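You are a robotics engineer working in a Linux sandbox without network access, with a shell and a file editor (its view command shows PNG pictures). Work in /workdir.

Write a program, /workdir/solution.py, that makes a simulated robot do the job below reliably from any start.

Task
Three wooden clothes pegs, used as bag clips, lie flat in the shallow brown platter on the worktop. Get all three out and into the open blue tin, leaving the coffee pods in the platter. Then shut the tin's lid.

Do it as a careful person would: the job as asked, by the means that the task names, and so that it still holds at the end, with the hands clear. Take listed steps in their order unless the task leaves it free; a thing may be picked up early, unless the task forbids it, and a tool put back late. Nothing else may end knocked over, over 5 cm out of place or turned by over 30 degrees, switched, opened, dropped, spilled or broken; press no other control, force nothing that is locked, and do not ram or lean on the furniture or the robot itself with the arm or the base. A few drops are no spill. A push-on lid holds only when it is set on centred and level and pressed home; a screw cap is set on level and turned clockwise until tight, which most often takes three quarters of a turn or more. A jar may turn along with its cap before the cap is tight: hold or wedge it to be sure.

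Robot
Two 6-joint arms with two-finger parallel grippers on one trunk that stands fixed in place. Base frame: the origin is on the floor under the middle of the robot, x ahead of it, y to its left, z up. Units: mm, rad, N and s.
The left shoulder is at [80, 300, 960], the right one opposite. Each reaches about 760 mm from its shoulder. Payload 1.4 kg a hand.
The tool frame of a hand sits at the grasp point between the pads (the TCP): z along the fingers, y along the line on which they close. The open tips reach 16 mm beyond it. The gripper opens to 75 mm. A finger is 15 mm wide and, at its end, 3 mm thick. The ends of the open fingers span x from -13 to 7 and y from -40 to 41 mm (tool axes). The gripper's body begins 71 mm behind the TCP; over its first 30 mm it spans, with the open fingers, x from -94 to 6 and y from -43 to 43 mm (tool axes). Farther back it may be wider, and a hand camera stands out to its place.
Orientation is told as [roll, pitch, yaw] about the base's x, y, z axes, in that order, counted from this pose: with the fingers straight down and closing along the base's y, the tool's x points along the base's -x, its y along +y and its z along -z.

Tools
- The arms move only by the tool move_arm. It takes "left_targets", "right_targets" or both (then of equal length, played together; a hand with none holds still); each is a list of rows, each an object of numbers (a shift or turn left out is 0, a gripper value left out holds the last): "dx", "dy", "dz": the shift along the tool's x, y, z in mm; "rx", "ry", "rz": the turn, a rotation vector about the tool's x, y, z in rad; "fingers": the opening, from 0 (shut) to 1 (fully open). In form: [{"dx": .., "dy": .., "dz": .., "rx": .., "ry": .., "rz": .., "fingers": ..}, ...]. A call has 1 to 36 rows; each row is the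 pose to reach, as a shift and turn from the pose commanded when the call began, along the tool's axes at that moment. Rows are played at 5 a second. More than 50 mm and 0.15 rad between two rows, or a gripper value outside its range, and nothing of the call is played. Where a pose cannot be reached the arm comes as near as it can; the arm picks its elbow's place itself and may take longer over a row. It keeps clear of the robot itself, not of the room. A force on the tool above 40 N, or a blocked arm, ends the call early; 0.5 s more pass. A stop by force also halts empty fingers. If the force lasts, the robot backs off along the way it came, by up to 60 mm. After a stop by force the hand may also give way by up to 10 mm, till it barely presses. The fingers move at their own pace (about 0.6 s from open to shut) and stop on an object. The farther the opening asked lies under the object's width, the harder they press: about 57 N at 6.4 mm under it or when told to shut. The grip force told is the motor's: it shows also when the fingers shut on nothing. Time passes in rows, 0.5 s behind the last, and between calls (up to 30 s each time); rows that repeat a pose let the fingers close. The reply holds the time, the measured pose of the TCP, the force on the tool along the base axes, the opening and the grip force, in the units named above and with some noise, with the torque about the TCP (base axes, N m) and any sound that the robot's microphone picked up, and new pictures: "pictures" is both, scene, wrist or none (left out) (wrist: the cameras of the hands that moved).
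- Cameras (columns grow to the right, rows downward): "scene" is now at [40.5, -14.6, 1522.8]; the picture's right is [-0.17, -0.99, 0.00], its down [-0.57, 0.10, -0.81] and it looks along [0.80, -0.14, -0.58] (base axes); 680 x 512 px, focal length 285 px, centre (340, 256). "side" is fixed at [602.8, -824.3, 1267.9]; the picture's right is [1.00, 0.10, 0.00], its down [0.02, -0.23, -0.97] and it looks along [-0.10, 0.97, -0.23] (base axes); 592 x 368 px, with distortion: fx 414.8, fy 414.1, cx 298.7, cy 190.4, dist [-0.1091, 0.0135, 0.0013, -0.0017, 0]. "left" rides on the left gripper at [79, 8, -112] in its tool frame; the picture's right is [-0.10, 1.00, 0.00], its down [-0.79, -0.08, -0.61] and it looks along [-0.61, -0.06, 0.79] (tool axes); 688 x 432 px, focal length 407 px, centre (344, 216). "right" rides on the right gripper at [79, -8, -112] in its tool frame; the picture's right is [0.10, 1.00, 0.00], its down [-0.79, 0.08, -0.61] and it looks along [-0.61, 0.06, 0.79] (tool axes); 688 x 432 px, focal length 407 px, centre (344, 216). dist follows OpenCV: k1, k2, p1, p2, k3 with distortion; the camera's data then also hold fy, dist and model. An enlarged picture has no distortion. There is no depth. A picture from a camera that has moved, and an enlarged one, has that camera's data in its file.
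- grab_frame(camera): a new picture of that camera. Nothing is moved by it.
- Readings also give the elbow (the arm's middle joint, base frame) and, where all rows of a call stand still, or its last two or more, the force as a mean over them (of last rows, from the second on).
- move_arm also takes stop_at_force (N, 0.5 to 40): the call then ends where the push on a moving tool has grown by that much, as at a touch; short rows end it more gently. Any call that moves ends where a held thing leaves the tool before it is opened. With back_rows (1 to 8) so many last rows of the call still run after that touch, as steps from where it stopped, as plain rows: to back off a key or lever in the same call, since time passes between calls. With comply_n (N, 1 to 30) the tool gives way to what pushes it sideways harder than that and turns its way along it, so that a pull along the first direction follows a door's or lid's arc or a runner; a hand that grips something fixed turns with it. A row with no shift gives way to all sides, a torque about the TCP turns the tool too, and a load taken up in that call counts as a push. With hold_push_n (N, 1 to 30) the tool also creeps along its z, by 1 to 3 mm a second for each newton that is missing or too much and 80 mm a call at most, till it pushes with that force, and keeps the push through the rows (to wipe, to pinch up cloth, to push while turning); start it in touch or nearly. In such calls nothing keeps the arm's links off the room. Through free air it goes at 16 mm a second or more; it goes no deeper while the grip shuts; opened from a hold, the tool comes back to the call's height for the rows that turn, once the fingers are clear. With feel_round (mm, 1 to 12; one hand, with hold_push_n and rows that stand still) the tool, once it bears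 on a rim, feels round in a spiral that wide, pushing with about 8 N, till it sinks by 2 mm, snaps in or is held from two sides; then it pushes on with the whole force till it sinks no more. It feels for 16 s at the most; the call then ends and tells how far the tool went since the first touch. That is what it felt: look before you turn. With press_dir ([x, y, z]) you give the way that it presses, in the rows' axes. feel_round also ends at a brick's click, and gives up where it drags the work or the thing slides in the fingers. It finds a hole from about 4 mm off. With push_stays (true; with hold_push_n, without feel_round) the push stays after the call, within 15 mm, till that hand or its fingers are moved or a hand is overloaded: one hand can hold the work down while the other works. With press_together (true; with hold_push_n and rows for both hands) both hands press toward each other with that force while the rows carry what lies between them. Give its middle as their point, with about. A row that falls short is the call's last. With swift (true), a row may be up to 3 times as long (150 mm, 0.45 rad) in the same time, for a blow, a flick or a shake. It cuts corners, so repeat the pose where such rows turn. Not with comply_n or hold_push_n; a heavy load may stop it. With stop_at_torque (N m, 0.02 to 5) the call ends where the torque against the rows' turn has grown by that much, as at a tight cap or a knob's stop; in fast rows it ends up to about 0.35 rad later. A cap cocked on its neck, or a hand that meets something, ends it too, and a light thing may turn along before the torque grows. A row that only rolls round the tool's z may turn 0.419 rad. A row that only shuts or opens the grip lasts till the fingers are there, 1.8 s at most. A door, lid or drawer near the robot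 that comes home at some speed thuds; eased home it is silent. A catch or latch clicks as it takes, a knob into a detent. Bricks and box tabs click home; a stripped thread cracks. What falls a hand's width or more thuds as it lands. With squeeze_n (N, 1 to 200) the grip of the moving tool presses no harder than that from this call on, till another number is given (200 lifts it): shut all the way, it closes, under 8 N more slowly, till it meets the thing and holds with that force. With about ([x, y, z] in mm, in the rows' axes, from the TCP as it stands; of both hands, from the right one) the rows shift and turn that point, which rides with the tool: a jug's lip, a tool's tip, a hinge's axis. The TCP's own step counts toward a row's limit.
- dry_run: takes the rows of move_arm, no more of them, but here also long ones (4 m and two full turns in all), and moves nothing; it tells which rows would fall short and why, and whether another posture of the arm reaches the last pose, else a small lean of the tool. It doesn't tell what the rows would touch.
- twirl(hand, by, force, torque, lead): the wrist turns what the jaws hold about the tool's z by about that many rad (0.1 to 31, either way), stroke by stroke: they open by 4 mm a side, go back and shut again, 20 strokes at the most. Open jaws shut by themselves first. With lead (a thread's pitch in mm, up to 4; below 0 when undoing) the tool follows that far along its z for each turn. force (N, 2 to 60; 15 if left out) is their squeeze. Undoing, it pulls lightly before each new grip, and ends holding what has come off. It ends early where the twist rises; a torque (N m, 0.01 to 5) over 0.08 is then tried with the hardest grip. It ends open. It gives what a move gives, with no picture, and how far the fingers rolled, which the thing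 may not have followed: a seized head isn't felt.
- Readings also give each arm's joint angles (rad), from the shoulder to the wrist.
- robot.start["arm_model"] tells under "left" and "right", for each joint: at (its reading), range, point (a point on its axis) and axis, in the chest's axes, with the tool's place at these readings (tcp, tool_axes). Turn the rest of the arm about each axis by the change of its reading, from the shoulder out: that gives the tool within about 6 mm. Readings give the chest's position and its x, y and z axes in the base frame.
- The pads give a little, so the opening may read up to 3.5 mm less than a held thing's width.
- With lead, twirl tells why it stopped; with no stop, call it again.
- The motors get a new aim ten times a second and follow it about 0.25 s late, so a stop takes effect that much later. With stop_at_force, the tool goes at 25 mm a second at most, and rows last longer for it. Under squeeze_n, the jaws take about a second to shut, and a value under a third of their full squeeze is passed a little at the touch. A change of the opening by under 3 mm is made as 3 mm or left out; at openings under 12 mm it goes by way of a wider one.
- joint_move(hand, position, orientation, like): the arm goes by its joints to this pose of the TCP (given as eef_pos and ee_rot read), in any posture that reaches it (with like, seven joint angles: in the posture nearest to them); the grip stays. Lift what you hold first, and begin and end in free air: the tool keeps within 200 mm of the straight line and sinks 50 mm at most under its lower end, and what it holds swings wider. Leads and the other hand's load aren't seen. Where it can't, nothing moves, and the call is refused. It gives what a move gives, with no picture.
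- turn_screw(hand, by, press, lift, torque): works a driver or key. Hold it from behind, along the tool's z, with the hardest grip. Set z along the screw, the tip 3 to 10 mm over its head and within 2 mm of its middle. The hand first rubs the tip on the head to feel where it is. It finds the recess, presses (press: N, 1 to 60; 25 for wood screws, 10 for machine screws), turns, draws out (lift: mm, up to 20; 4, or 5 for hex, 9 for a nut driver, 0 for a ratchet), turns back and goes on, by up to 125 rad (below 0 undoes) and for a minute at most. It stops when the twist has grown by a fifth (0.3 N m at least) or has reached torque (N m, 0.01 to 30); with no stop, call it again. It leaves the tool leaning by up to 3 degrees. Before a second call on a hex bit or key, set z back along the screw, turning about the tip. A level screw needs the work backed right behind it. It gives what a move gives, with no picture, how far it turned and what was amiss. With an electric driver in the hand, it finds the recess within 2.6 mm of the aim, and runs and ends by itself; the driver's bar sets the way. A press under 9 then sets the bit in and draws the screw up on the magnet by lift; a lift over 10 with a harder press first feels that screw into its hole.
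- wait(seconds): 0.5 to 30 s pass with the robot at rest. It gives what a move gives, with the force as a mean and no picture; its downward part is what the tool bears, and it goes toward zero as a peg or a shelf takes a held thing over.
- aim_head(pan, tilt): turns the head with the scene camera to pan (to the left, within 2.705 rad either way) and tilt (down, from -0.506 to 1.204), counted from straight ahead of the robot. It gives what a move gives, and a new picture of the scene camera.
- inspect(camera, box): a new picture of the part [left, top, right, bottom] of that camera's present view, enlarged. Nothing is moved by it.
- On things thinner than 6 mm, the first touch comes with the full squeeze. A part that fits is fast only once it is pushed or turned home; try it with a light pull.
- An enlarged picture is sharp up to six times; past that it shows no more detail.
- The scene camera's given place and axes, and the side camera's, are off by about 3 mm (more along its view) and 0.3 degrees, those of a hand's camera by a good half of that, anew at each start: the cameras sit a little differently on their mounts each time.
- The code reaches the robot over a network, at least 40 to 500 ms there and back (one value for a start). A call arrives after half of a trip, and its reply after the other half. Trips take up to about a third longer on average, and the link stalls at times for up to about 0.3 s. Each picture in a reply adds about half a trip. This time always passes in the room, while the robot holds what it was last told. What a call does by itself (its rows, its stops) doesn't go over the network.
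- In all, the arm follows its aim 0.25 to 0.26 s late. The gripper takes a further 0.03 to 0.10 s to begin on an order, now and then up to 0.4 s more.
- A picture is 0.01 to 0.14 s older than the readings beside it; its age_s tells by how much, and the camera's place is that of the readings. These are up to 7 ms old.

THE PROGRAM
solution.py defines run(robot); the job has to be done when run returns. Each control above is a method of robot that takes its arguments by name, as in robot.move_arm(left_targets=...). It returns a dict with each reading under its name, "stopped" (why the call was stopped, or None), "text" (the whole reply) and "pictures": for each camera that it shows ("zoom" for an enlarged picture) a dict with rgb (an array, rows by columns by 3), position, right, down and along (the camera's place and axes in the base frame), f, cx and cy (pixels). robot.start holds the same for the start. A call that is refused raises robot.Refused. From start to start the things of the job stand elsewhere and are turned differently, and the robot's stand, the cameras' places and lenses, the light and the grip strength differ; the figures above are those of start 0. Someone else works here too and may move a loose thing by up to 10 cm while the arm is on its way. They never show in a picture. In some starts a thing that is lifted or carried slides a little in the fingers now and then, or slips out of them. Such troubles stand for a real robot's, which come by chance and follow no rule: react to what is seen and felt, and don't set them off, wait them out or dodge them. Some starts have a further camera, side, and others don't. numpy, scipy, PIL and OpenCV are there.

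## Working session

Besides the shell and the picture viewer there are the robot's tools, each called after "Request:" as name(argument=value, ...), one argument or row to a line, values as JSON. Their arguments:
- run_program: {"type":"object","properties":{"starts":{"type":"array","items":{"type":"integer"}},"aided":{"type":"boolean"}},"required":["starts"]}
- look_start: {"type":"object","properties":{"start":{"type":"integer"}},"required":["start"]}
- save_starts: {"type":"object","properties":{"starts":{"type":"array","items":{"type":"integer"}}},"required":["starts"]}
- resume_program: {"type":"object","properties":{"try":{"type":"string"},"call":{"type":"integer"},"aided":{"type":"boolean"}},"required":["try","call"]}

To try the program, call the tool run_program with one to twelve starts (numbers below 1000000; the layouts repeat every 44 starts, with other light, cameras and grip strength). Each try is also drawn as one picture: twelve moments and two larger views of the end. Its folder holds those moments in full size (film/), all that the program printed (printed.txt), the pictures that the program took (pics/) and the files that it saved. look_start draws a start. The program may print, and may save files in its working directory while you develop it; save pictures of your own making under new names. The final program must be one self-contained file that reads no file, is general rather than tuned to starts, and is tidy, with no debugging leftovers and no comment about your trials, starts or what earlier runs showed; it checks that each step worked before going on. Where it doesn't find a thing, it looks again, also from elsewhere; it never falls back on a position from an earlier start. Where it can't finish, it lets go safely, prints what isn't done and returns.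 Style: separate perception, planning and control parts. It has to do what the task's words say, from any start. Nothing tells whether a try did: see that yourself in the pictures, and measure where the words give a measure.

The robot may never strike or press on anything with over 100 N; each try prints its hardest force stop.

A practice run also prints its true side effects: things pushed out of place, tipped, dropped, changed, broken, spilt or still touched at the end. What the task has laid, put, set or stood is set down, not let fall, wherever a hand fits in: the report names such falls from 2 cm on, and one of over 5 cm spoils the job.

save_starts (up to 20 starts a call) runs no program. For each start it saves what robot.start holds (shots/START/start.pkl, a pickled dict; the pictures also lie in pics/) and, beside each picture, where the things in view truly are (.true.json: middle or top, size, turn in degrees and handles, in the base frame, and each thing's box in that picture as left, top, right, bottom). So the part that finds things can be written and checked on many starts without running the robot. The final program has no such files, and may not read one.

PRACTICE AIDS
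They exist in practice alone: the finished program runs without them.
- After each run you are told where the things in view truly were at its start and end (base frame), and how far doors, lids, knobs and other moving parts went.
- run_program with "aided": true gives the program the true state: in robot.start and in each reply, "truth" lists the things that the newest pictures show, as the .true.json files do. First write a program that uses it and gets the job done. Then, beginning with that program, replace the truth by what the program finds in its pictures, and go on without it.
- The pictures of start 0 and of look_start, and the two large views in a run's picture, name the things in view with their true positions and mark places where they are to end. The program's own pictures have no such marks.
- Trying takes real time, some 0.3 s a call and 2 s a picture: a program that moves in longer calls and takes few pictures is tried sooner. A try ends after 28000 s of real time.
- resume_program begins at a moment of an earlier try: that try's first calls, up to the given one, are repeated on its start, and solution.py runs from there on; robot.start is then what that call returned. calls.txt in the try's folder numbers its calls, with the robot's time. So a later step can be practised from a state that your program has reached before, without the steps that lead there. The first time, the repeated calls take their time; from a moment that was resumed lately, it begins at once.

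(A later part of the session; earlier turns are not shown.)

```bash
cd /workdir && cat dev/c_plan.py
```

```text
# =============================================================================
# Planning
# =============================================================================

STANCE_PROBE = np.array([0.5, 0.5, 0.5, 0.004, 0.004, 0.004])
STANCE_SCALE = np.array([1.0, 1.0, 1.0, 120.0, 120.0, 70.0])    # mm of travel that a unit is worth
DROPS = (38.0, 70.0, 120.0)                 # height of a peg over the tin's floor at release, best first
JOINT_ROOM = 12.0
BODY_ROOM = 16.0
GRASP_OPENING = 34.0
RELEASE_OPENING = 19.0
WALL_OPENING = 34.0
VIEW_HEIGHT = 58.0
EASY_GRASP = 60.0
IN_PLACE = 28.0
LID_STANDOFF = 26.0
LID_AJAR = 0.5                              # the lid's swing ends here; from there the fingertips sink straight down


@dataclass(frozen=True)
class Plan:
    stances: np.ndarray
    cost: float
    sound: bool                 # within reach and clear of everything
    choice: np.ndarray = None   # the parameters found, to start from when planning again
    held: Peg = None            # the peg as it will sit in the hand, tool frame
    drop: float = 0.0


def blend(stances, parts):
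    """Cut each leg between stances into equal parts."""
    share = (np.arange(parts) / parts)[:, None]
    legs = stances[..., :-1, None, :] + np.diff(stances, axis=-2)[..., None, :] * share
    return np.concatenate([legs.reshape(stances.shape[:-2] + (-1, 6)), stances[..., -1:, :]], -2)


def spaced(arm, stances, step):
    """Stances along a path, after its first, that are about `step` mm or a like turn apart."""
    fine = blend(stances, 40)
    tcps, frames = arm.pose(fine)
    turns = Rotation.from_matrix(frames[1:] @ np.swapaxes(frames[:-1], 1, 2)).magnitude()
    lengths = np.maximum(np.linalg.norm(np.diff(tcps, axis=0), axis=1) / step, turns / min(0.12, step / 180.0))
    along = np.append(0.0, np.cumsum(lengths + 1e-9))
    marks = np.linspace(0.0, along[-1], int(np.ceil(along[-1])) + 1)[1:]
    return np.column_stack([np.interp(marks, along, column) for column in fine.T])


def raised(stance, height):
    return stance + np.append(height * UP, np.zeros(3))


def flatten(*parts):
    return np.concatenate([np.reshape(part, (len(part), -1)) for part in parts], 1)


def body_room(arm, scene, tcp, axes, lid=None):
    """Room at the joints, and round the hand's body, camera and forearm."""
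    joints, balls = arm.posture(tcp, axes)
    distance = np.minimum.reduce([
        scene.ground_distance(balls), scene.platter.wall_distance(balls), scene.appliance_distance(balls),
        scene.small_things_distance(balls), scene.tin.solid_distance(balls), scene.tin.lid_distance(balls, lid)])
    return joints, distance - arm.radii


def body_strain(joints, body):
    return flatten(3.0 * hinge(JOINT_ROOM - joints), hinge(BODY_ROOM - body))


def body_is_clear(joints, body):
    return joints.min() > 0.5 * JOINT_ROOM and body.min() > 0.4 * BODY_ROOM


def furniture_distance(scene, points):
    return np.minimum.reduce([scene.tin.solid_distance(points), scene.tin.lid_distance(points),
                              scene.appliance_distance(points)])


def best_of(residuals, seeds, probe, tries):
    """Refine the most promising seeds and give the best result."""
    costs = np.concatenate([(residuals(batch) ** 2).sum(1) for batch in np.array_split(seeds, 1 + len(seeds) // 100)])
    return min((minimise(residuals, seeds[index], probe) for index in np.argsort(costs)[:tries]), key=lambda r: r[1])


def plan_grasp(arm, scene, peg, hold, seed=None):
    """From a viewing stance down to a grasp about `hold` mm from the peg's middle toward its head.

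    Parameters: hold, azimuth, tilt, lean, and the viewing stance's set-back and tilt.
    """
    others = scene.without(peg)
    fingers, toes = finger_points(GRASP_OPENING), finger_points(GRASP_OPENING)[:4]
    ends = peg.centre + np.outer((-1.0, 1.0), peg.axes[:, 0] * Peg.HALF[0])

    def mismatch(x):
        return wrap(2.0 * (x[:, 1] - peg.yaw)) / 2.0

    def grips(x):
        low = np.column_stack([peg.centre + peg.axes[:, 0] * x[:, :1], x[:, 1:4]])
        toe = carried(toes, *tool_pose(low))
        low[:, 2] += (scene.platter.surface(toe) - toe[..., 2]).max(1)
        high = low.copy()
        high[:, :3] += UP * VIEW_HEIGHT - heading(x[:, 1]) * x[:, 4:5]
        high[:, 4] = x[:, 5]
        return np.stack([high, low], 1)

    def rooms(x):
        tcp, axes = tool_pose(blend(grips(x), 3))
        points = carried(fingers, tcp, axes)
        return (*body_room(arm, scene, tcp, axes), furniture_distance(scene, points),
                others.small_things_distance(points), scene.platter.wall_distance(points))

    def residuals(x):
        joints, body, furniture, neighbours, wall = rooms(x)
        seen = arm.in_picture(*tool_pose(grips(x)[:, 0]), ends)
        return flatten(body_strain(joints, body), hinge(BODY_ROOM - furniture), hinge(6.0 - neighbours),
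                       hinge(2.0 - wall), 0.5 * (x[:, 0] - hold), 3.0 * hinge(np.abs(x[:, 0]) - 21.0),
                       10.0 * mismatch(x), 60.0 * hinge(np.abs(mismatch(x)) - 0.3), 70.0 * x[:, 3],
                       8.0 * (x[:, 2] - 0.7), 0.03 * (x[:, 4] - 15.0), 10.0 * (x[:, 5] - x[:, 2]),
                       12.0 * hinge(np.abs(seen) - 0.85))

    seeds = np.array([(hold, peg.yaw + flip + skew, tilt, 0.0, 30.0, tilt) for flip in (0.0, np.pi)
                      for skew in (-0.4, 0.0, 0.4) for tilt in (-0.7, -0.3, 0.1, 0.4, 0.6, 0.8)])
    x, cost = best_of(residuals, seeds if seed is None else seed[None], (0.5, 0.004, 0.004, 0.004, 0.5, 0.004), 2)
    joints, body, furniture, neighbours, wall = rooms(x[None])
    tcp, axes = tool_pose(grips(x[None])[0])
    skew = mismatch(x[None])[0]
    lying = turn(2, skew) @ peg.axes
    middle = peg.centre + (peg.axes[:, 0] - lying[:, 0]) * x[0]
    sound = (body_is_clear(joints, body) and furniture.min() > 6.0 and neighbours.min() > 0.0 and wall.min() > -4.0
             and abs(skew) < 0.55 and abs(x[3]) < 0.22 and abs(x[0]) < 25.0)
    return Plan(arm.stance(tcp, axes), cost, sound, x, Peg((middle - tcp[1]) @ axes[1], axes[1].T @ lying))


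def plan_release(arm, scene, held, seed=None):
    """From above the tin down into it, so that the held peg ends as low as the hand allows."""
    tin = scene.tin
    fingers, outline = finger_points(RELEASE_OPENING), held.outline()

    def rooms(x):
        tcp, axes = arm.pose(blend(x.reshape(-1, 3, 6), 3))
        finger, peg = carried(fingers, tcp, axes), carried(outline, tcp, axes)
        round_peg = np.minimum(tin.well_distance(peg), tin.lid_distance(peg))
        round_peg[:, -1] = -tin.plan_distance(peg[:, -1]) - Tin.WALL
        return (*body_room(arm, scene, tcp, axes), np.minimum(tin.well_distance(finger), tin.lid_distance(finger)),
                round_peg, peg[..., 2] - Tin.FLOOR)

    def residuals(x, allowed):
        keys = x.reshape(-1, 3, 6)
        joints, body, finger, peg, heights = rooms(x)
        drop = heights[:, -1].mean(1) - Peg.HALF[2]
        return flatten(body_strain(joints, body + 4.0), hinge(9.0 - finger), 0.8 * hinge(13.0 - peg),
                       2.0 * hinge(Tin.RIM - Tin.FLOOR + 16.0 - heights[:, 0].min(1)), hinge(10.0 - heights[:, -1].min(1)),
                       9.0 * drop / allowed, hinge(drop - allowed), 0.2 * (keys[:, 1, 2] - keys[:, ::2, 2].mean(1)),
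                       0.05 * np.diff(keys, axis=1) * STANCE_SCALE * (1, 1, 0.3, 1, 1, 1), 3.0 * keys[..., 4])

    out = heading(arm.bearing(tin.xy))[:2]
    for allowed in DROPS:
        seeds = np.array([np.concatenate([(*(tin.xy + out * shift), Tin.RIM + rise, pitch + 0.002 * rise, swing, roll)
                                          for rise in np.linspace(35.0, allowed - 100.0, 3)])
                          for roll in np.linspace(-1.9, 1.9, 9) for pitch in (0.3, 0.55, 0.8)
                          for swing in (-0.3, 0.0, 0.3) for shift in (-15.0, 15.0)])
        x, cost = best_of(lambda x: residuals(x, allowed), seeds if seed is None else seed[None], np.tile(STANCE_PROBE, 3), 3)
        joints, body, finger, peg, heights = rooms(x[None])
        drop = heights[0, -1].mean() - Peg.HALF[2]
        sound = body_is_clear(joints, body) and finger.min() > 4.5 and peg.min() > 7.0 and drop < allowed + 8.0
        if sound:
            break
    return Plan(x.reshape(3, 6), cost + 4.0 * (allowed - DROPS[0]), sound, x, held, drop)


def outer_points(opening, held=None):
    return finger_points(opening) if held is None else np.vstack([finger_points(opening), held.outline()])


def free_room(arm, scene, stances, points):
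    """Room at the joints, round the hand's body, and round some points that the hand carries through free air."""
    tcp, axes = arm.pose(stances)
    outer = carried(points, tcp, axes)
    return (*body_room(arm, scene, tcp, axes),
            np.minimum.reduce([furniture_distance(scene, outer), scene.ground_distance(outer),
                               scene.platter.wall_distance(outer), scene.small_things_distance(outer)]))


def plan_view(arm, scene, targets, seeds, wishes, held=None):
    """A stance in free air from which the hand's camera has the targets in the clear part of its picture."""
    points = outer_points(GRASP_OPENING, held)

    def residuals(x):
        joints, body, outer = free_room(arm, scene, x, points)
        seen = arm.in_picture(*arm.pose(x), targets)
        return flatten(body_strain(joints - 6.0, body - 12.0), hinge(30.0 - outer),
                       20.0 * hinge(np.abs(seen - (0.0, -0.56)) - (0.65, 0.3)), *wishes(x))

    x, cost = best_of(residuals, seeds, STANCE_PROBE, 3)
    joints, body, outer = free_room(arm, scene, x[None], points)
    return Plan(x[None], cost, body_is_clear(joints, body) and outer.min() > 15.0)


def plan_sighting(arm, scene, targets, work, held=None):
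    """A view of the targets from a stance that is much like the one in which the hand will work."""
    back = -arm.pose(work)[1][:, 2]
    seeds = np.array([work + np.append(back * length + UP * rise, (tilt, 0.0, 0.0))
                      for length in (30.0, 70.0, 110.0, 150.0) for rise in (-30.0, 0.0, 50.0) for tilt in (-0.2, 0.0, 0.2)])
    return plan_view(arm, scene, targets, seeds, lambda x: [(x - work) * (0.025, 0.025, 0.025, 12.0, 12.0, 12.0)], held)


def plan_lookout(arm, scene, middle):
    """A view past the tin, steeply down on the ground round a place."""
    patch = middle + 60.0 * heading(np.arange(6) * np.pi / 3)

    def wishes(x):
        eye = carried(arm.eye[None], *arm.pose(x))
        rays = patch[:, None] + (eye - patch)[:, :, None] * np.linspace(0.1, 0.9, 9)[:, None]
        span = np.linalg.norm(eye[:, 0] - middle, axis=1)
        return [0.3 * hinge(18.0 - np.minimum(scene.tin.solid_distance(rays), scene.tin.lid_distance(rays))),
                0.02 * (span - 300.0), 12.0 * (1.0 - (eye[:, 0, 2] - middle[2]) / span), 2.0 * x[:, 4:]]

    out = heading(arm.bearing(middle))
    seeds = np.array([(*(middle - out * back + UP * rise), pitch, swing, roll) for back in (30.0, 110.0, 190.0)
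                      for rise in (130.0, 220.0) for pitch in (0.3, 0.7) for swing in (-0.4, 0.0, 0.4)
                      for roll in np.linspace(-1.6, 1.6, 5)])
    return plan_view(arm, scene, patch, seeds, wishes)


def plan_transit(arm, scene, begin, end, opening, held=None):
    """A path through free air by way of two stances; a held peg stays over the worktop."""
    points = outer_points(opening, held)

    def stances(x):
        ends = np.broadcast_to(np.array([begin, end]), (len(x), 2, 6))
        return np.concatenate([ends[:, :1], x.reshape(-1, 2, 6), ends[:, 1:]], 1)

    def residuals(x):
        keys = stances(x)
        path = blend(keys, 6)[:, 1:-1]
        joints, body, outer = free_room(arm, scene, path, points)
        overhang = hinge(50.0 - scene.worktop.depth(path)) * (held is not None)
        return flatten(body_strain(joints, body - 10.0), hinge(24.0 - outer), 0.1 * overhang,
                       hinge(200.0 - np.linalg.norm(path[..., :2] - arm.base[:2], axis=-1)),
                       0.03 * np.diff(keys, axis=1) * STANCE_SCALE)

    straight = blend(np.array([begin, end]), 3)[1:3]
    random = np.random.default_rng(0)
    detours = random.normal(size=(160, 1, 6)) * (70, 70, 0, 0.2, 0.2, 0.3) + random.normal(size=(160, 2, 6)) * (40, 40, 0, 0, 0, 0)
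    detours[..., 2:4] += random.uniform(size=(160, 1, 1)) * (170.0, 0.5)
    seeds = np.concatenate([straight[None], straight + detours]).reshape(-1, 12)
    x, cost = best_of(residuals, seeds, np.tile(STANCE_PROBE, 2), 3)
    keys = stances(x[None])[0]
    sound = all(room.min() > min(least, room[[0, -1]].min() - 2.0)
                for room, least in zip(free_room(arm, scene, blend(keys, 20), points), (5.0, 8.0, 8.0)))
    return Plan(keys, cost, sound)


def legs_past_tin(arm, tin, stances, points):
    """A path cut into legs, which are short wherever the hand closes in on the tin; with each, whether it ends near it."""
    fine = blend(stances, 16)
    tcp, axes = arm.pose(fine)
    outer = carried(np.vstack([points, arm.balls[:, :3]]), tcp, axes)
    gaps = np.minimum(tin.solid_distance(outer), tin.lid_distance(outer)).min(1)
    strides, near = np.linalg.norm(np.diff(tcp, axis=0), axis=1), gaps[1:] < 90.0
    cuts = 1 + np.flatnonzero(np.diff(np.cumsum(strides * near * (np.diff(gaps) < 0.5 * strides)) // 40.0))
    return [(leg, flags[-1]) for leg, flags in zip(np.split(fine[1:], cuts), np.split(near, cuts))]


def rest_stance(arm):
    """Drawn back beside the trunk, out of the head camera's view of the worktop."""
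    return np.array([*(arm.base[:2] + (195.0, arm.side * 115.0)), WORKTOP_Z + 150.0, 0.35, 0.0, 0.0])


def press_spot(scene):
    """How far from its hinge the lid is pressed: near its front, but well over the worktop, whose edge the tin may overhang."""
    spots = np.arange(72.0, 44.0, -1.0)
    depths = scene.worktop.depth(scene.tin.pivot - spots[:, None] * heading(scene.tin.yaw))
    return spots[np.argmax(np.minimum(depths, 26.0))]


def plan_shutting(arm, scene, seed=None):
    """Shut fingertips come up behind the lid, follow its arc till it is ajar, and sink onto the tin.

    Parameters: the wrist's angles at the arc's start, middle and end, and where the tips touch at the start.
    """
    tin, fingers, last_spot = scene.tin, finger_points(0.0), press_spot(scene)
    toes = fingers[:, 2] >= 8.0
    margins = np.minimum(0.2 * (8.0 - fingers[:, 2]), 8.0)
    shares = np.array([0.0, *np.linspace(0.0, 1.0, 7), 1.0, 1.0])
    angles = np.append(LID_AJAR + hinge(tin.lid - LID_AJAR) * (1.0 - shares[:-2]), (LID_AJAR / 2, 0.0))
    frames = tin.lid_axes(angles)
    weights = np.column_stack([np.interp(shares, (0.0, 0.5, 1.0), column) for column in np.eye(3)])
    standoff = np.append(LID_STANDOFF, np.zeros(9))

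    def stances(x):
        spot = x[:, None, 9:] + ((last_spot, 0.0) - x[:, None, 9:]) * shares[:, None] ** 2
        local = np.concatenate([spot, np.full(spot.shape[:2] + (1,), Tin.LID_MIDDLE[2] + Tin.LID_HALF[2])], -1)
        rows = np.concatenate([tin.pivot + (frames @ local[..., None])[..., 0], weights @ x[:, :9].reshape(-1, 3, 3)], -1)
        beyond = ((carried(fingers[toes], *arm.pose(rows)) - rows[..., None, :3]) * frames[:, None, :, 2]).sum(-1)
        rows[..., :3] += (standoff - beyond.min(-1))[..., None] * frames[:, :, 2]
        return rows

    def rooms(x):
        tcp, axes = arm.pose(stances(x))
        points = carried(fingers, tcp, axes)
        behind = box_distance((points - tin.pivot) @ frames, Tin.LID_MIDDLE - 12.0 * UP, np.eye(3), Tin.LID_HALF + 12.0 * UP)
        return (*body_room(arm, scene, tcp, axes, angles), np.minimum(behind, tin.lid_distance(points, angles)),
                np.minimum(tin.solid_distance(points), scene.appliance_distance(points)))

    def residuals(x):
        joints, body, lid, others = rooms(x)
        wrist = x[:, :9].reshape(-1, 3, 3)
        levers = arm.press_levers(*arm.pose(stances(x)[:, -1]))     # on long ones the soft wrist gives way before the catch
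        return flatten(body_strain(joints, body), 0.6 * hinge(margins - lid), hinge(margins - others),
                       3.0 * np.diff(wrist, axis=1), wrist[:, 2] * (5.0, 3.0, 1.0),
                       0.25 * hinge(levers - 1.1 * last_spot),
                       0.25 * (x[:, 9] - 66.0), 0.12 * x[:, 10], hinge(np.abs(x[:, 10]) - 28.0), hinge(50.0 - x[:, 9]))

    seeds = np.array([(pitch, swing, roll, pitch, (swing + last) / 2, roll, 0.8 * pitch, last, roll, 66.0, 0.0)
                      for pitch in (0.3, 0.6, 0.9, 1.2) for swing in np.linspace(-1.2, 1.2, 7)
                      for last in (0.4 * swing, swing) for roll in np.linspace(-1.8, 1.8, 7)])
    x, cost = best_of(residuals, seeds if seed is None else seed[None], [0.004] * 9 + [0.5] * 2, 5)
    joints, body, lid, others = rooms(x[None])
    sound = body_is_clear(joints, body) and lid.min() > -5.0 and others.min() > -2.0
    return Plan(stances(x[None])[0], cost, sound, x)


def shifted(scene, name, shift):
    """The scene after the tin, or the platter with all that lies in it, has slid along the worktop."""
    if name == "tin":
        return replace(scene, tin=replace(scene.tin, xy=scene.tin.xy + shift))
    pegs = [replace(peg, centre=peg.centre + np.append(shift, 0.0) * (scene.platter.radius_of(peg.centre) < Platter.RADIUS))
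            for peg in scene.pegs]
    return replace(scene, platter=Platter(scene.platter.xy + shift), pegs=pegs, pods=[Pod(pod.xy + shift) for pod in scene.pods])


def pinch_places(scene, name):
    """Edges by which the tin or platter can be held: the middles, the walls' normals, and the ways into the walls."""
    if name == "platter":
        out, sin, cos = heading(np.arange(24) * np.pi / 12), np.sin(Platter.SLOPE), np.cos(Platter.SLOPE)
        return np.append(scene.platter.xy, Platter.RIM) + out * Platter.RADIUS, UP * cos - out * sin, -out * cos - UP * sin
    tin, lid = scene.tin, scene.tin.lid_axes()
    places = [(np.append(tin.xy, Tin.RIM) + normal * (Tin.HALF[side % 2] - 1.0), normal, -UP)
              for side in (1, 2, 3) for normal in [heading(tin.yaw + side * np.pi / 2)]]
    places += [(tin.pivot + lid @ (Tin.LID_MIDDLE + (0.0, side * Tin.LID_HALF[1], 0.0)), lid[:, 2], -side * lid[:, 1])
               for side in (-1.0, 1.0)]
    return tuple(map(np.array, zip(*places)))


def plan_slide(arm, scene, name, shift):
    """Pinch an edge of the tin or platter and slide it: approach, hold, half way, arrival, retreat.

    Parameters: which edge, which finger is outside, where along the edge, and the fingers' slant along it.
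    """
    fingers = finger_points(WALL_OPENING)
    shares, backs = np.array([0.0, 0.0, 0.5, 1.0, 1.0]), np.array([-34.0, 20.0, 20.0, 20.0, -24.0])
    scenes = [shifted(scene, name, shift * share) for share in shares]
    places = pinch_places(scene, name)

    def poses(x):
        edge, normal, into = (part[np.round(x[:, 0]).astype(int)] for part in places)
        sideways = np.cross(normal, into)
        along = into * np.cos(x[:, 3:]) + sideways * np.sin(x[:, 3:])
        across = normal * np.sign(x[:, 1:2])
        way = (along + into) / ((along + into) * into).sum(-1, keepdims=True)
        tips = (edge + sideways * x[:, 2:3])[:, None] + np.append(shift, 0.0) * shares[:, None] + way[:, None] * backs[:, None]
        axes = np.repeat(np.stack([np.cross(across, along), across, along], -1)[:, None], len(shares), 1)
        return tips - axes @ TIP, axes

    def rooms(x):
        tcp, axes = poses(x)
        found = []
        for index, now in enumerate(scenes):
            points = carried(fingers, tcp[:, index], axes[:, index])
            walls = np.maximum(now.tin.solid_distance(points), now.tin.well_distance(points) if name == "tin" else -np.inf)
            found.append((*body_room(arm, now, tcp[:, index], axes[:, index]), np.minimum.reduce([
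                walls, now.tin.lid_distance(points), now.platter.wall_distance(points), now.appliance_distance(points),
                now.small_things_distance(points), now.ground_distance(points) + 8.0])))
        return [np.stack(part, 1) for part in zip(*found)]

    def residuals(x):
        joints, body, finger = rooms(x)
        lever = places[0][np.round(x[:, 0]).astype(int), :2] - getattr(scene, name).xy
        return flatten(body_strain(joints, body), hinge(11.0 - finger), 0.06 * lever @ (shift[1], -shift[0]) / np.linalg.norm(shift),
                       0.2 * x[:, 2], hinge(np.abs(x[:, 2]) - 20.0), 5.0 * x[:, 3], 40.0 * hinge(np.abs(x[:, 3]) - 0.9))

    seeds = np.array([(edge, outside, 0.0, slant) for edge in range(len(places[0])) for outside in (-1, 1)
                      for slant in np.linspace(-0.9, 0.9, 7)])
    x, cost = best_of(residuals, seeds, (0.004, 0.004, 0.5, 0.004), 3)
    joints, body, finger = rooms(x[None])
    tcp, axes = poses(x[None])
    DBG['slide'] = (x, [r.min() for r in rooms(x[None])])
    return Plan(arm.stance(tcp[0], axes[0]), cost, body_is_clear(joints, body) and finger.min() > 3.0, x)


def best_arm(arms, planner, *details):
    """The arm for which a planner finds the best plan, and that plan."""
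    return min(((arm, planner(arm, *details)) for arm in arms), key=lambda option: (not option[1].sound, option[1].cost))


@dataclass(frozen=True)
class Transfer:
    arm: ArmModel
    peg: Peg
    grasp: Plan
    release: Plan

    def resembles(self, other):
        return (self.arm is other.arm and np.linalg.norm(self.peg.centre - other.peg.centre) < 15.0
                and abs(self.grasp.choice[0] - other.grasp.choice[0]) < 10.0)


def choose_transfer(arms, scene, failures=(), pegs=None):
    """The easiest way to bring one of the pegs into the tin, or None; ways that have failed count as harder."""
    options = [Transfer(arm, peg, plan_grasp(arm, scene, peg, hold), None)
               for peg in pegs or scene.pegs for arm in arms for hold in (-19.0, 0.0, 19.0)
               if np.linalg.norm(peg.centre - arm.base) < 740.0 and np.linalg.norm(scene.tin.xy - arm.base[:2]) < 700.0]

    def cost(option):
        return (option.grasp.cost + (option.release.cost if option.release else 0.0)
                + 150.0 * sum(option.resembles(failure) for failure in failures))

    best = None
    for option in sorted((option for option in options if option.grasp.sound), key=cost):
        if best is not None and cost(option) + 20.0 > cost(best):
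            break
        option = replace(option, release=plan_release(option.arm, scene, option.grasp.held))
        if option.release.sound and (best is None or cost(option) < cost(best)):
            best = option
    return best


def slide_is_free(scene, name, shift):
    """Whether a slide keeps the tin and the platter apart, and off any peg that lies outside."""
    strays = [peg.outline() for peg in scene.pegs if scene.platter.radius_of(peg.centre) > Platter.RADIUS]
    least = min(12.0, scene.tin.plan_distance(scene.platter.outline()).min() - 1.0)
    return all(now.tin.plan_distance(now.platter.outline()).min() > least
               and all(now.tin.plan_distance(stray).min() > 5.0 if name == "tin" else now.platter.radius_of(stray).min() > 120.0
                       for stray in strays)
               for now in (shifted(scene, name, shift * share) for share in (0.25, 0.5, 0.75, 1.0)))


def stands_safely(scene):
    """Whether the tin and the platter are well on the worktop's free strip."""
    top = scene.worktop
    return (top.depth(scene.platter.xy) > 130.0 and top.depth(scene.tin.xy) > 25.0
            and abs((scene.tin.xy - scene.platter.xy) @ top.along) < Worktop.FREE_SPAN)


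def way_home(scene, name, home):
    """The free slide that brings the tin or platter nearest to where it belongs; None if none is needed or helps."""
    astray = home - getattr(scene, name).xy
    if np.linalg.norm(astray) < IN_PLACE:
        return None
    misses = sorted(grid((-30.0, -30.0), (31.0, 31.0), 10.0, 0.0)[..., :2].reshape(-1, 2), key=np.linalg.norm)
    return next((astray + miss for miss in misses if np.linalg.norm(miss) < np.linalg.norm(astray) - 15.0
                 and slide_is_free(scene, name, astray + miss)), None)


def make_room(arms, scene):
    """The shortest slides, of the tin and then of the platter, that bring the pegs within easy reach."""
    top = scene.worktop
    forward = -top.inward * hinge(top.depth(scene.tin.xy) - 60.0)
    tin_shifts = [np.zeros(2)] + [top.along * aside + forward for aside in np.arange(-7, 8) * 42.0]
    options = [[(name, shift) for name, shift in (("tin", tin_shift), ("platter", -top.inward * pull)) if np.linalg.norm(shift) > 20.0]
               for tin_shift in tin_shifts for pull in (0.0, 50.0, 95.0, 115.0, 135.0)]
    fallback = []
    for slides in sorted(filter(None, options), key=lambda slides: sum(60.0 + np.linalg.norm(shift) for _, shift in slides)):
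        scenes = list(accumulate(slides, lambda now, slide: shifted(now, *slide), initial=scene))
        if not (all(slide_is_free(now, *slide) for now, slide in zip(scenes, slides)) and all(map(stands_safely, scenes[1:]))):
            continue
        transfers = list(takewhile(bool, (choose_transfer(arms, replace(scenes[-1], pegs=[peg])) for peg in scenes[-1].pegs[::-1])))
        if len(transfers) == len(scene.pegs): log('   option', slides, [(t.arm.hand[0], round(t.grasp.cost), round(t.release.drop)) for t in transfers])
        if len(transfers) < len(scene.pegs) or not all(best_arm(arms, plan_slide, now, *slide)[1].sound for now, slide in zip(scenes, slides)):
            continue
        if max(transfer.grasp.cost for transfer in transfers) < EASY_GRASP:
            return slides
        fallback = fallback or slides
    return fallback
```

```bash
cd /workdir && cat dev/d_hand.py; cat dev/x_log.py; cat build.sh
```

```text
# =============================================================================
# Control
# =============================================================================

class Setback(Exception):
    """A step did not work out; the job looks again and tries anew."""


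class Hand:
    """Moves one arm along stances, and keeps track of the pose it has been told."""

    ROW_KEYS = ("dx", "dy", "dz", "rx", "ry", "rz")

    def __init__(self, robot, name):
        self.robot, self.name = robot, name
        self.arm = ArmModel(robot.start, name)
        self.reply = robot.start
        self.told = self.reading()
        self.trim = np.zeros(3)     # added to the aim against the soft joints' lag
        self.adrift = False         # a call was cut short, so `told` is only an estimate
        self.sounds = ""

    def reading(self):
        return read_pose(self.reply, self.name)

    @property
    def pose(self):
        return self.arm.as_true(*self.reading())

    @property
    def stance(self):
        return self.arm.stance(*self.pose)

    @property
    def aimed(self):
        """The stance that the hand has been told, less the trim."""
        tcp, axes = self.told
        return self.arm.stance(*self.arm.as_true(tcp - self.trim, axes))

    @property
    def opening(self):
        return self.reply[self.name + "_grip_width"]

    @property
    def holds_peg(self):
        return 6.0 < self.opening < 16.0

    @property
    def is_empty(self):
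        return self.opening < 2.5

    @property
    def force(self):
        return np.array(self.reply[self.name + "_force"], float)

    def as_told(self, stances):
        return list(zip(*self.arm.as_read(*self.arm.pose(stances))))

    def call(self, rows, **options):
        """Play rows; tells whether they all ran."""
        try:
            self.reply = self.robot.move_arm(**{self.name + "_targets": rows}, **options)
        except self.robot.Refused as refusal:
            raise Setback(f"a move was refused: {refusal}") from None
        self.sounds += " ".join(line for line in self.reply["text"].splitlines() if line.startswith("heard"))
        return not self.reply["stopped"] and "out of reach" not in self.reply["text"]

    def play(self, poses, dwell=0, opening=None, **options):
        """Go through poses as the motors read them, one a row; tells whether it got to the end."""
        poses = poses + poses[-1:] * dwell
        for first in range(0, len(poses), 36):
            chunk, (tcp, axes) = poses[first:first + 36], self.told
            rows = [dict(zip(self.ROW_KEYS, map(float, (*((p - tcp) @ axes), *Rotation.from_matrix(axes.T @ a).as_rotvec()))))
                    for p, a in chunk]
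            if opening is not None:
                for row in rows:
                    row["fingers"] = opening / FULL_OPENING
            if not self.call(rows, **options):
                self.told, self.trim, self.adrift = self.reading(), np.zeros(3), True
                return False
            self.told = chunk[-1]
        return True

    def follow(self, stances, step=25.0, **options):
        """Go through stances in rows of about `step` mm; tells whether it got to the end."""
        rows = spaced(self.arm, np.vstack([self.aimed, stances]), step)
        return self.play([(tcp + self.trim, axes) for tcp, axes in self.as_told(rows)], **options)

    def reach(self, stances, step=25.0, **options):
        if not self.follow(stances, step, **options):
            raise Setback("the arm did not get there: " + (self.reply["stopped"] or "out of reach"))

    def track(self, stances, step=8.0, gains=(0.7, 0.7, 0.5)):
        """Go through stances in short legs, trimming the aim after each by what the fingertips are off."""
        errs = []
        for stance in spaced(self.arm, np.vstack([self.aimed, stances]), step):
            self.trim = self.trim + gains * (self.aimed[:3] - self.stance[:3])
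            if np.linalg.norm(self.trim) > 60.0:
                raise Setback("the hand is held up")
            self.reach([stance], 1.2 * step)
            errs.append(np.round(self.stance[:3] - stance[:3]).astype(int).tolist())
        log('   tracked', len(errs), np.abs(errs).max(0), np.abs(errs[len(errs) // 2:]).max(0), np.round(self.trim))

    def withdraw(self, stances, step=8.0):
        """Leave a tight place from where the hand truly is, going on after an interruption."""
        self.trim = self.told[0] - self.reading()[0]
        for stance in stances:
            try:
                self.track([stance], step)
            except Setback:
                self.relax()
                self.follow([stance], step)

    def anchor(self, stance):
        """In free air, tell a stance outright, so that the told pose is known again."""
        (tcp, axes), = self.as_told(stance[None])
        try:
            self.reply = self.robot.joint_move(hand=self.name, position=tcp.tolist(), like=list(self.reply[self.name + "_joint angles"]),
                                               orientation=Rotation.from_matrix(axes @ TOOL_DOWN).as_euler("xyz").tolist())
        except self.robot.Refused as refusal:
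            log('anchor refused', refusal)
            return
        self.told, self.adrift = (tcp, axes), False

    def nudge(self, shift, step=5.0, **options):
        """Shift the aim without turning the hand."""
        tcp, axes = self.told
        count = max(1, int(np.ceil(np.linalg.norm(shift) / step)))
        self.trim = self.trim + shift
        return self.play([(tcp + np.asarray(shift) * (k + 1) / count, axes) for k in range(count)], **options)

    def settle(self, tip, tolerance=1.5, axes=(1.0, 1.0, 1.0), rounds=3):
        """Trim the aim till the fingertips are at a place, along the chosen base axes."""
        for _ in range(rounds):
            error = (tip[:3] - self.stance[:3]) * axes
            if np.linalg.norm(error) < tolerance:
                return
            self.nudge(np.clip(error, -8.0, 8.0), dwell=1)

    def relax(self):
        """Have the next move take the trim out of the aim."""
        self.trim = np.zeros(3)

    def grip(self, opening, squeeze=200.0):
        self.call([{"fingers": opening / FULL_OPENING}] * 3, squeeze_n=squeeze)

    def pinch_gently(self, squeeze):
        """Shut on a wall without a jolt."""
        self.call([{"fingers": width / FULL_OPENING} for width in np.arange(self.opening, 13.0, -3.5) for _ in range(2)])
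        self.call([{"fingers": 0.0}] * 8, squeeze_n=5.0)
        self.grip(0.0, squeeze)

    def release_gently(self, opening):
        self.grip(0.0, 3.0)
        self.call([{"fingers": width / FULL_OPENING} for width in np.arange(self.opening + 3.5, opening + 3.5, 3.5) for _ in range(3)])

    def touch_down(self, height, doubt=12.0):
        """Sink till the fingertips stop following, about at a height; tells whether they met something."""
        stalled = 0
        for _ in range(16):
            before = self.stance[2]
            stride = float(np.clip(before - height - 4.0, 4.0, 12.0))
            if before < height - doubt or not self.nudge(-stride * UP, step=4.0, dwell=1):
                return False
            stalled = stalled + 1 if before - self.stance[2] < 1.0 else 0
            if stalled >= (1 if self.stance[2] < height + 5.0 else 2) and self.stance[2] < height + doubt or stalled > 4:
                return self.stance[2] < height + doubt
        return False

    def press_till_click(self, spot):
        """Press down ever harder while holding the fingertips over a spot; tells whether a catch clicked.

        The soft joints give way forward under the load, so the aim is drawn back step by step.
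        """
        target = np.append(spot[:3], self.stance[3:])
        aims = [self.arm.stance(*self.arm.as_true(*self.told))]
        start = self.stance
        while "click" not in self.sounds and aims[0][2] - aims[-1][2] < 190.0 and self.force[2] < 32.0:
            drift = np.clip(target - self.stance, -5.0, 5.0) * (1, 1, 0, 1, 1, 0)
            aims.append(aims[-1] + drift - (0.0, 0.0, 7.0, 0.0, 0.0, 0.0))
            if not self.play(self.as_told(blend(np.array(aims[-2:]), 2)[1:]), dwell=1):
                return "click" in self.sounds
            DBG.setdefault('press', []).append((aims[0][2] - aims[-1][2], *self.force, *(self.stance - start)[:3], *np.degrees((self.stance - aims[-1])[3:5])))
            if np.linalg.norm((self.stance - start)[:2]) > 16.0 or start[2] - self.stance[2] > 25.0:
                break
        self.play(self.as_told(np.array(aims[::-1])))
        return "click" in self.sounds


import pickle, io, contextlib, traceback
np.set_printoptions(precision=1, suppress=True, linewidth=250)
DBG = {}
NOW = [0.0]
def log(*a): print(f'{NOW[0]:.0f}', *a)
JOB = []
def dump():
    sc = JOB[0].scene
    return sc and dict(top=(sc.worktop.inward, sc.worktop.edge), platter=sc.platter.xy, tin=(sc.tin.xy, sc.tin.yaw, sc.tin.lid), pegs=[(p.centre, p.axes) for p in sc.pegs], pods=[p.xy for p in sc.pods], white=dict(JOB[0].eyes.white), err={a.hand: list(a.sightings) for a in JOB[0].arms})
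def SNAP(): JOB[0].eyes.zoom(np.append(JOB[0].scene.platter.xy, 900.0), 260.0)
class Recorder:
    def __init__(self, robot):
        self.rd0 = {}; self.robot, self.start, self.Refused, self.pics, self.n, self.last = robot, robot.start, robot.Refused, [], 0, None
    def __getattr__(self, name):
        def call(**k):
            r = getattr(self.robot, name)(**k); self.n += 1; self.rd = r if 'left_eef_pos' in r else getattr(self, 'rd0', {}); self.rd0 = self.rd; NOW[0] = r.get('time_s', NOW[0])
            if r.get('stopped'): log('   STOP', self.n, r['stopped'])
            for l in r['text'].splitlines():
                if 'out of reach' in l or (l.startswith('heard') and 'click' not in l): log('   !', self.n, l[:150])
            for cam, p in r.get('pictures', {}).items():
                self.pics.append(dict(p, rgb=cv2.imencode('.jpg', p['rgb'], [1, 96, cv2.IMWRITE_JPEG_SAMPLING_FACTOR, cv2.IMWRITE_JPEG_SAMPLING_FACTOR_444])[1], cam=cam, scene=dump(), call=self.n, t=NOW[0], truth=r.get('truth'), reply={k: v for k, v in self.rd.items() if k.startswith(('left', 'right'))}))
            if r.get('pictures') and r.get('truth'):
                t = [(t['centre'][:2], t['yaw']) for t in r['truth'] if t['name'] == 'soda tin']
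                if t and (self.last is None or np.abs(np.subtract(t[0][0], self.last)).max() > 2.5): self.last = t[0][0]; log('   TRUE tin', t[0])
            return r
        return call
def run(robot):
    buf = io.StringIO(); R = Recorder(robot)
    try:
        with contextlib.redirect_stdout(buf):
            try: JOB[:] = [Job(R)]; JOB[0].run()
            except Exception: traceback.print_exc(file=buf); raise
    finally:
        open('log.txt','w').write(buf.getvalue()); pickle.dump(R.pics, open('pics.pkl','wb'))
#!/bin/bash
cd /workdir; (cat dev/a_model.py; echo; echo; cat dev/b_see.py; echo; echo; cat dev/c_plan.py; echo; echo; cat dev/d_hand.py dev/e_job.py dev/x_log.py) > solution.py; python3 -m py_compile solution.py
```

```bash
cd /workdir && cat dev/e_job.py
```

```text
class Eyes:
    """Takes the pictures, and keeps what is known of the scene."""

    HEAD_POSES = [(0.0, 0.85), (-0.45, 0.75), (0.45, 0.75), (0.0, 0.6)]

    def __init__(self, robot, hands):
        self.robot, self.hands = robot, hands
        self.scene = None
        self.head_pose = 0
        self.white = {}
        self.wide = None
        self.views = []
        self.homes = {}             # where the platter and the tin belong
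        self.handled = None         # which of them the robot has slid since the last survey

    def note_place(self, name, xy):
        """Where someone else has moved the tin or the platter, its home goes along."""
        home = self.homes.setdefault(name, xy)
        if self.scene is not None and name != self.handled and np.linalg.norm(xy - getattr(self.scene, name).xy) > 25.0:
            self.homes[name] = home + xy - getattr(self.scene, name).xy
            log('  HOME', name, self.homes[name])

    def zoom(self, centre, reach):
        """An enlarged picture that shows at least `reach` mm round a point, with the arms masked."""
        wide = self.wide
        half = reach * wide.focal / ((centre - wide.position) @ wide.axes[:, 2]) * np.array([4.0 / 3.0, 1.0])
        size = np.array(wide.open.shape[::-1])
        half = np.minimum(half, size / 2)
        middle = np.clip(wide.project(centre), half, size - half)
        box = [int(value) for value in (*(middle - half), *(middle + half))]
        view = View(self.robot.inspect(camera="scene", box=box)["pictures"]["zoom"], wide.white)
        for hand in self.hands:
            view.hide(arm_outlines(hand.arm, *hand.pose, hand.opening), 5)
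        return view

    def survey(self):
        """Look with the head camera while the arms rest; turns the head till the tin and the platter are found."""
        for _ in self.HEAD_POSES:
            pan, tilt = self.HEAD_POSES[self.head_pose]
            self.wide = View(self.robot.aim_head(pan=pan, tilt=tilt)["pictures"]["scene"], self.white.get("scene"))
            if self.read_scene():
                return
            self.head_pose = (self.head_pose + 1) % len(self.HEAD_POSES)
        raise Setback("the tin or the platter is not to be seen")

    def read_scene(self):
        wide, before = self.wide, self.scene
        tins = (find_tin(self.zoom(np.append(xy, Tin.RIM - 20.0), 165.0), before and before.tin) for xy in blue_places(wide)[:2])
        tin = next(filter(None, tins), None)
        if tin is None:
            return False
        wide.hide(tin.outlines(), 1)
        near = platter_place(wide)
        close = self.zoom(np.append(near, Platter.FLOOR), 160.0)
        close.hide(tin.outlines(), 4)
        platter = find_platter(close, near)
        worktop = platter and (before.worktop if before else find_worktop(wide, platter))
        if worktop is None:
            return False
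        wide.white = close.white = self.white["scene"] = worktop_colour(wide, worktop)
        self.note_place("platter", platter.xy)
        self.note_place("tin", tin.xy)
        self.handled = None
        known = shifted(before, "platter", platter.xy - before.platter.xy) if before else Scene(worktop, platter, tin)
        self.scene, self.views = updated(replace(known, tin=tin), close, in_platter=True), [close]
        return True

    def search_worktop(self):
        """Look for pegs that lie outside the platter."""
        view = self.zoom(np.append((self.scene.tin.xy + self.scene.platter.xy) / 2, WORKTOP_Z), 250.0)
        view.hide(self.scene.tin.outlines(), 3)
        self.scene = updated(self.scene, view, in_platter=False)
        self.views.append(view)

    def tin_has_moved(self):
        """Look for the tin with the head camera while an arm is out, and note its new place if it has one."""
        tin = moved_tin(self.zoom(np.append(self.scene.tin.xy, Tin.RIM - 20.0), 200.0), self.scene.tin)
        if DBG['moved'][0] > 150: log('  moved?', tin and (tin.xy - self.scene.tin.xy, round(np.degrees(wrap(tin.yaw - self.scene.tin.yaw))), round(np.degrees(tin.lid))), DBG['moved'])
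        if tin is not None:
            self.note_place("tin", tin.xy)
            self.scene = replace(self.scene, tin=tin)
        return tin is not None

    def hand_view(self, hand, held=None):
        view = View(self.robot.grab_frame(camera=hand.name)["pictures"][hand.name], self.white.get(hand.name))
        view.hide(hand_outlines(*hand.reading(), hand.opening), 3)
        if held is not None:
            view.hide([carried(held.outline(), *hand.reading())], 15)
        return view

    def learn_colours(self):
        for hand in self.hands:
            if hand.name not in self.white:
                self.white[hand.name] = worktop_colour(self.hand_view(hand), self.scene.worktop)

    def sight(self, hand, name, held=None):
        """Find the hand's true pose from its picture of the tin or platter; the corrected view, or None if they disagree."""
        view, scene = self.hand_view(hand, held), self.scene
        tcp, axes = hand.reading()
        if name == "platter":
            view.open &= blue_evidence(view, 1).layer <= 0.0
        tip = tcp + axes @ TIP
        error = sight_hand(tip, tin_score(view, scene.tin) if name == "tin" else platter_score(view, scene), hand.arm.sightings)
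        view.correct(tip, error)
        if name == "tin":
            agrees = blue_evidence(view, 1).agreement(scene.tin.outlines()[:2]); DBG['agree'] = agrees; agrees = agrees > 0.5
        else:
            agrees = rim_contrast(view, lightness(view), scene.platter.outline(), 6.0); DBG['agree'] = agrees; agrees = agrees > 0.3
        log('  sight', name, np.round(error[:3]), np.degrees(error[3:]), round(DBG['agree'], 2), DBG['sight'])
        if not agrees:
            return None
        hand.arm.note_sighting(error)
        return view


class Job:
    """Peg after peg into the tin, then the lid; after every step and setback it draws back and looks again."""

    STEPS = 28
    TRIES = 4
    PEG_SQUEEZE = 25.0
    WALL_SQUEEZE = 30.0

    def __init__(self, robot):
        self.hands = [Hand(robot, name) for name in ("left", "right")]
        self.arms = [hand.arm for hand in self.hands]
        self.eyes = Eyes(robot, self.hands)
        self.stowed = 0
        self.tries = Counter()
        self.latched = False
        self.failures = []

    @property
    def scene(self):
        return self.eyes.scene

    @property
    def missing(self):
        return PEG_COUNT - self.stowed - len(self.scene.pegs)

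    def hand_of(self, arm):
        return self.hands[self.arms.index(arm)]

    def travel(self, hand, goal, opening, held=None):
        """Go through free air to a stance, keeping an eye on the tin while near it."""
        hand.relax()
        widest = max(opening, hand.opening)
        path = plan_transit(hand.arm, self.scene, hand.stance, goal, widest, held)
        if not path.sound: log('  unsound transit', round(path.cost))
        for leg, near in legs_past_tin(hand.arm, self.scene.tin, path.stances, outer_points(widest, held)):
            hand.reach(leg, opening=None if held else opening)
            if near and self.eyes.tin_has_moved():
                raise Setback("the tin has been moved")

    def approach(self, hand, name, work, opening, held=None):
        """Go to a stance at the tin or platter, by way of one where the hand's camera finds the hand's true pose."""
        thing = getattr(self.scene, name)
        targets = thing.rim_corners() if name == "tin" else np.array([work[:3], np.append(thing.xy, Platter.FLOOR)])
        sighting = plan_sighting(hand.arm, self.scene, targets, work, held)
        log('  viewpoint', sighting.sound, round(sighting.cost), sighting.stances[0] - work)
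        self.travel(hand, sighting.stances[0] if sighting.sound else work, opening, held)
        if self.eyes.sight(hand, name, held) is None:
            raise Setback(f"the {name} is not where it was")

    def rest(self, hand):
        stance = rest_stance(hand.arm)
        if np.linalg.norm(hand.stance[:3] - stance[:3]) > 45.0 and self.scene is not None:
            self.travel(hand, stance, hand.opening)
        if hand.adrift:
            hand.anchor(stance)

    def draw_back(self):
        """From the starting pose straight away from the worktop, and up to the resting stance."""
        for hand in self.hands:
            back = hand.stance
            back[0] = hand.arm.base[0] + 215.0
            hand.follow([back, rest_stance(hand.arm)], opening=GRASP_OPENING)

    def look(self):
        """Survey the scene; while a peg is missing, search the worktop and look behind the tin with a hand's camera."""
        for hand in self.hands:
            self.rest(hand)
        self.eyes.survey()
        self.eyes.learn_colours()
        if self.missing > 0:
            self.look_behind(in_platter=True)
        if self.missing > 0:
            self.eyes.search_worktop()
        if self.missing > 0:
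            self.look_behind(in_platter=False)
        self.stowed = max(0, self.stowed + min(self.missing, 0))

    def look_behind(self, in_platter):
        middle = blind_spot(self.scene, self.eyes.views, in_platter)
        if middle is None:
            return
        arm, lookout = best_arm(self.arms, plan_lookout, self.scene, middle)
        log('lookout', arm.hand, middle, lookout.sound, round(lookout.cost), lookout.stances[0])
        if lookout.sound:
            hand = self.hand_of(arm)
            self.travel(hand, lookout.stances[0], GRASP_OPENING)
            view = self.eyes.sight(hand, "platter")
            if view is not None:
                view.hide(self.scene.tin.outlines(), 4)
                self.eyes.scene = updated(self.scene, view, in_platter)
            self.rest(hand)

    def pick(self, hand, peg, grasp):
        """Take a peg and lift it; gives the grasp as it was made."""
        self.travel(hand, grasp.stances[0], GRASP_OPENING)
        view = self.eyes.sight(hand, "platter")
        seen = view and confirm_peg(view, self.scene.platter, peg)
        others = self.scene.without(peg)
        self.eyes.scene = others if seen is None else replace(others, pegs=others.pegs + [seen])
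        if seen is None:
            raise Setback("the peg is not where it was")
        grasp = plan_grasp(hand.arm, self.scene, seen, grasp.choice[0], grasp.choice)
        log('  refit', seen.centre - peg.centre, round(np.degrees(seen.yaw - peg.yaw)), grasp.sound, round(grasp.cost), grasp.choice)
        high, low = grasp.stances
        poised = low + (high - low) * 0.25
        try:
            hand.track([high, poised], step=12.0)
            hand.settle(np.append(low[:2], poised[2]))
            touched = hand.touch_down(low[2])
            log('  touch', touched, hand.stance[:3] - low[:3])
            hand.grip(0.0, self.PEG_SQUEEZE)
            log('  grip', hand.opening)
            if not hand.holds_peg:
                hand.grip(GRASP_OPENING)
        finally:
            hand.withdraw([high], step=15.0)
        self.eyes.scene = others
        if not hand.holds_peg:
            raise Setback("the fingers did not get the peg")
        return grasp

    def deliver(self, hand, held, release):
        """Carry the peg over the tin and into it, following the tin if it is moved."""
        for attempt in range(self.TRIES):
            release = plan_release(hand.arm, self.scene, held, None if attempt else release.choice)
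            if not release.sound or not hand.holds_peg:
                break
            try:
                self.approach(hand, "tin", release.stances[0], RELEASE_OPENING, held)
                release = plan_release(hand.arm, self.scene, held, release.choice)
                log('  release', release.sound, round(release.cost), 'drop', round(release.drop))
                if release.sound:
                    self.travel(hand, release.stances[0], RELEASE_OPENING, held)
                    self.stow(hand, release)
                    return
            except Setback as setback:
                log("Setback:", setback)
        raise Setback("the peg did not get into the tin")

    def stow(self, hand, release):
        """Lower the peg into the tin and let it go."""
        above, half_way, deep = release.stances
        try:
            hand.track([half_way, deep])
            log('  deep', hand.stance[:3] - deep[:3], hand.opening)
            if self.eyes.tin_has_moved() and self.scene.tin.plan_distance(carried(release.held.outline(), *hand.pose)).max() > 0.0:
                raise Setback("the tin has been moved")
            if not hand.holds_peg:
                raise Setback("the peg has slipped from the fingers")
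            for _ in range(self.TRIES):
                hand.grip(RELEASE_OPENING)
                log('  opened', hand.opening)
                hand.grip(0.0, self.PEG_SQUEEZE)        # shows that the peg is gone; open fingers could jam in the tin's mouth
                if hand.is_empty:
                    self.stowed += 1
                    return
                log('  ! still held', hand.opening)
                hand.withdraw([hand.stance + 0.25 * (half_way - deep)])
            raise Setback("the peg does not leave the fingers")
        finally:
            hand.withdraw([half_way, above] if hand.stance[2] < half_way[2] else [above], step=10.0)

    def put_back(self, hand, grasp):
        """Lay a peg down where it was taken from."""
        high, low = grasp.stances
        self.travel(hand, high, GRASP_OPENING, grasp.held)
        self.eyes.sight(hand, "platter", grasp.held)
        try:
            hand.track([low + (high - low) * 0.25], step=12.0)
            hand.touch_down(low[2])
            hand.grip(GRASP_OPENING)
        finally:
            hand.withdraw([high], step=15.0)

    def move_peg(self, transfer):
        hand = self.hand_of(transfer.arm)
        log('peg', hand.name, transfer.peg.centre, round(transfer.grasp.choice[0]), round(transfer.grasp.cost), round(transfer.release.cost), round(transfer.release.drop))
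        self.failures.append(transfer)
        grasp = self.pick(hand, transfer.peg, transfer.grasp)
        self.failures.pop()
        try:
            self.deliver(hand, grasp.held, transfer.release)
        finally:
            if hand.holds_peg:
                self.put_back(hand, grasp)

    def slide(self, name, shift):
        """Pinch the tin or platter by an edge and slide it along the worktop."""
        arm, plan = best_arm(self.arms, plan_slide, self.scene, name, shift)
        log('slide', name, shift, arm.hand, plan.sound, round(plan.cost), plan.choice)
        if not plan.sound:
            raise Setback(f"the {name} cannot be reached")
        hand, (approach, hold, half_way, arrival, retreat) = self.hand_of(arm), plan.stances
        self.approach(hand, name, approach, WALL_OPENING)
        self.travel(hand, approach, WALL_OPENING)
        try:
            hand.track([hold], step=7.0)
            hand.settle(hold, tolerance=3.0, rounds=2)
            self.eyes.handled = name
            log('  at edge', hand.stance[:3] - hold[:3])
            hand.pinch_gently(self.WALL_SQUEEZE)
            log('  pinch', hand.opening, hand.stance[:3] - hold[:3])
            if name == "platter" and hand.is_empty:
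                raise Setback("the fingers did not get the platter's rim")
            hand.nudge(6.0 * UP)        # takes some weight off, so that it doesn't tip
            hand.track([half_way, arrival], step=12.0, gains=(0.6, 0.6, 0.12))
            log('  slid', hand.stance[:3] - arrival[:3])
        finally:
            if self.eyes.handled:
                self.eyes.scene = shifted(self.scene, name, hand.stance[:2] - hold[:2])
                hand.release_gently(WALL_OPENING)
            hand.withdraw([hand.stance + retreat - arrival], step=10.0)

    def shut_lid(self):
        """Swing the lid down with shut fingertips and press it till its catch clicks."""
        arm, plan = best_arm(self.arms, plan_shutting, self.scene)
        hand = self.hand_of(arm)
        log('shut', hand.name, plan.sound, round(plan.cost))
        hand.grip(0.0, 15.0)
        self.approach(hand, "tin", plan.stances[-1], 0.0)
        plan = plan_shutting(arm, self.scene, plan.choice)
        self.travel(hand, plan.stances[0], 0.0)
        (*arc, _, low), hand.sounds = plan.stances, ""
        poised = np.array([*low[:2], *arc[-1][2:]])
        self.tries["lid"] += 1
        try:
            hand.reach([*arc, poised], step=6.0)
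            hand.settle(poised, axes=(1.0, 1.0, 0.0))
            touched = hand.touch_down(low[2] + 4.0, doubt=16.0)
            log('  touch', touched, hand.stance[:3] - low[:3])
            if not touched and "click" not in hand.sounds:
                raise Setback("the fingertips did not come down on the lid")
            DBG['press'] = []
            self.latched = hand.press_till_click(hand.stance)
            log('  pressed', self.latched, hand.stance[:3] - low[:3], 'wrist', np.round(low[3:], 2).tolist(), arm.press_levers(*arm.pose(low)).round(), len(DBG['press']), np.round(DBG['press'][-1:]))
        finally:
            self.eyes.scene = replace(self.scene, tin=replace(self.scene.tin, lid=0.0))
            hand.withdraw([raised(hand.stance, 35.0)], step=12.0)

    def step(self):
        """Look, and do the next thing that is needed; tells whether there was any."""
        self.look()
        scene = self.scene
        log('scene', scene.tin.xy, round(np.degrees(scene.tin.yaw)), round(np.degrees(scene.tin.lid)), scene.platter.xy, [np.round(p.centre[:2]).tolist() for p in scene.pegs], len(scene.pods), 'stowed', self.stowed)
        if scene.pegs and scene.tin.lid > 1.0:
            transfer = choose_transfer(self.arms, scene, self.failures)
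            slides = make_room(self.arms, scene) if transfer is None else []
            if transfer is not None:
                self.move_peg(transfer)
                return True
            if slides:
                self.slide(*slides[0])
                return True
        for name, home in self.eyes.homes.items():
            shift = way_home(scene, name, home)
            if shift is not None and self.tries[name] < self.TRIES:
                self.tries[name] += 1
                self.slide(name, shift)
                return True
        self.latched = self.latched and scene.tin.lid < 0.2
        if scene.pegs or self.latched or self.tries["lid"] >= self.TRIES:
            return False
        self.shut_lid()
        return True

    def left_undone(self):
        if self.scene is None:
            return ["the tin and the platter were not found"]
        items = [f"the {name} is not back in its place" for name, home in self.eyes.homes.items()
                 if np.linalg.norm(getattr(self.scene, name).xy - home) > 45.0]
        if self.scene.pegs:
            items.append(f"{len(self.scene.pegs)} peg(s) still lie outside the tin")
        if self.missing > 0:
            items.append(f"{self.missing} peg(s) could not be found")
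        if not self.latched:
            items.append("the lid is not shut")
        return items

    def run(self):
        self.draw_back()
        for _ in range(self.STEPS):
            try:
                if not self.step():
                    break
            except Setback as setback:
                log("Setback:", setback)
        for hand in self.hands * 2:
            try:
                self.rest(hand)
            except Setback as setback:
                log("Setback:", setback)
        undone = self.left_undone()
        print("Not done: " + "; ".join(undone) if undone else "The pegs are in the tin and its lid is shut.")
```

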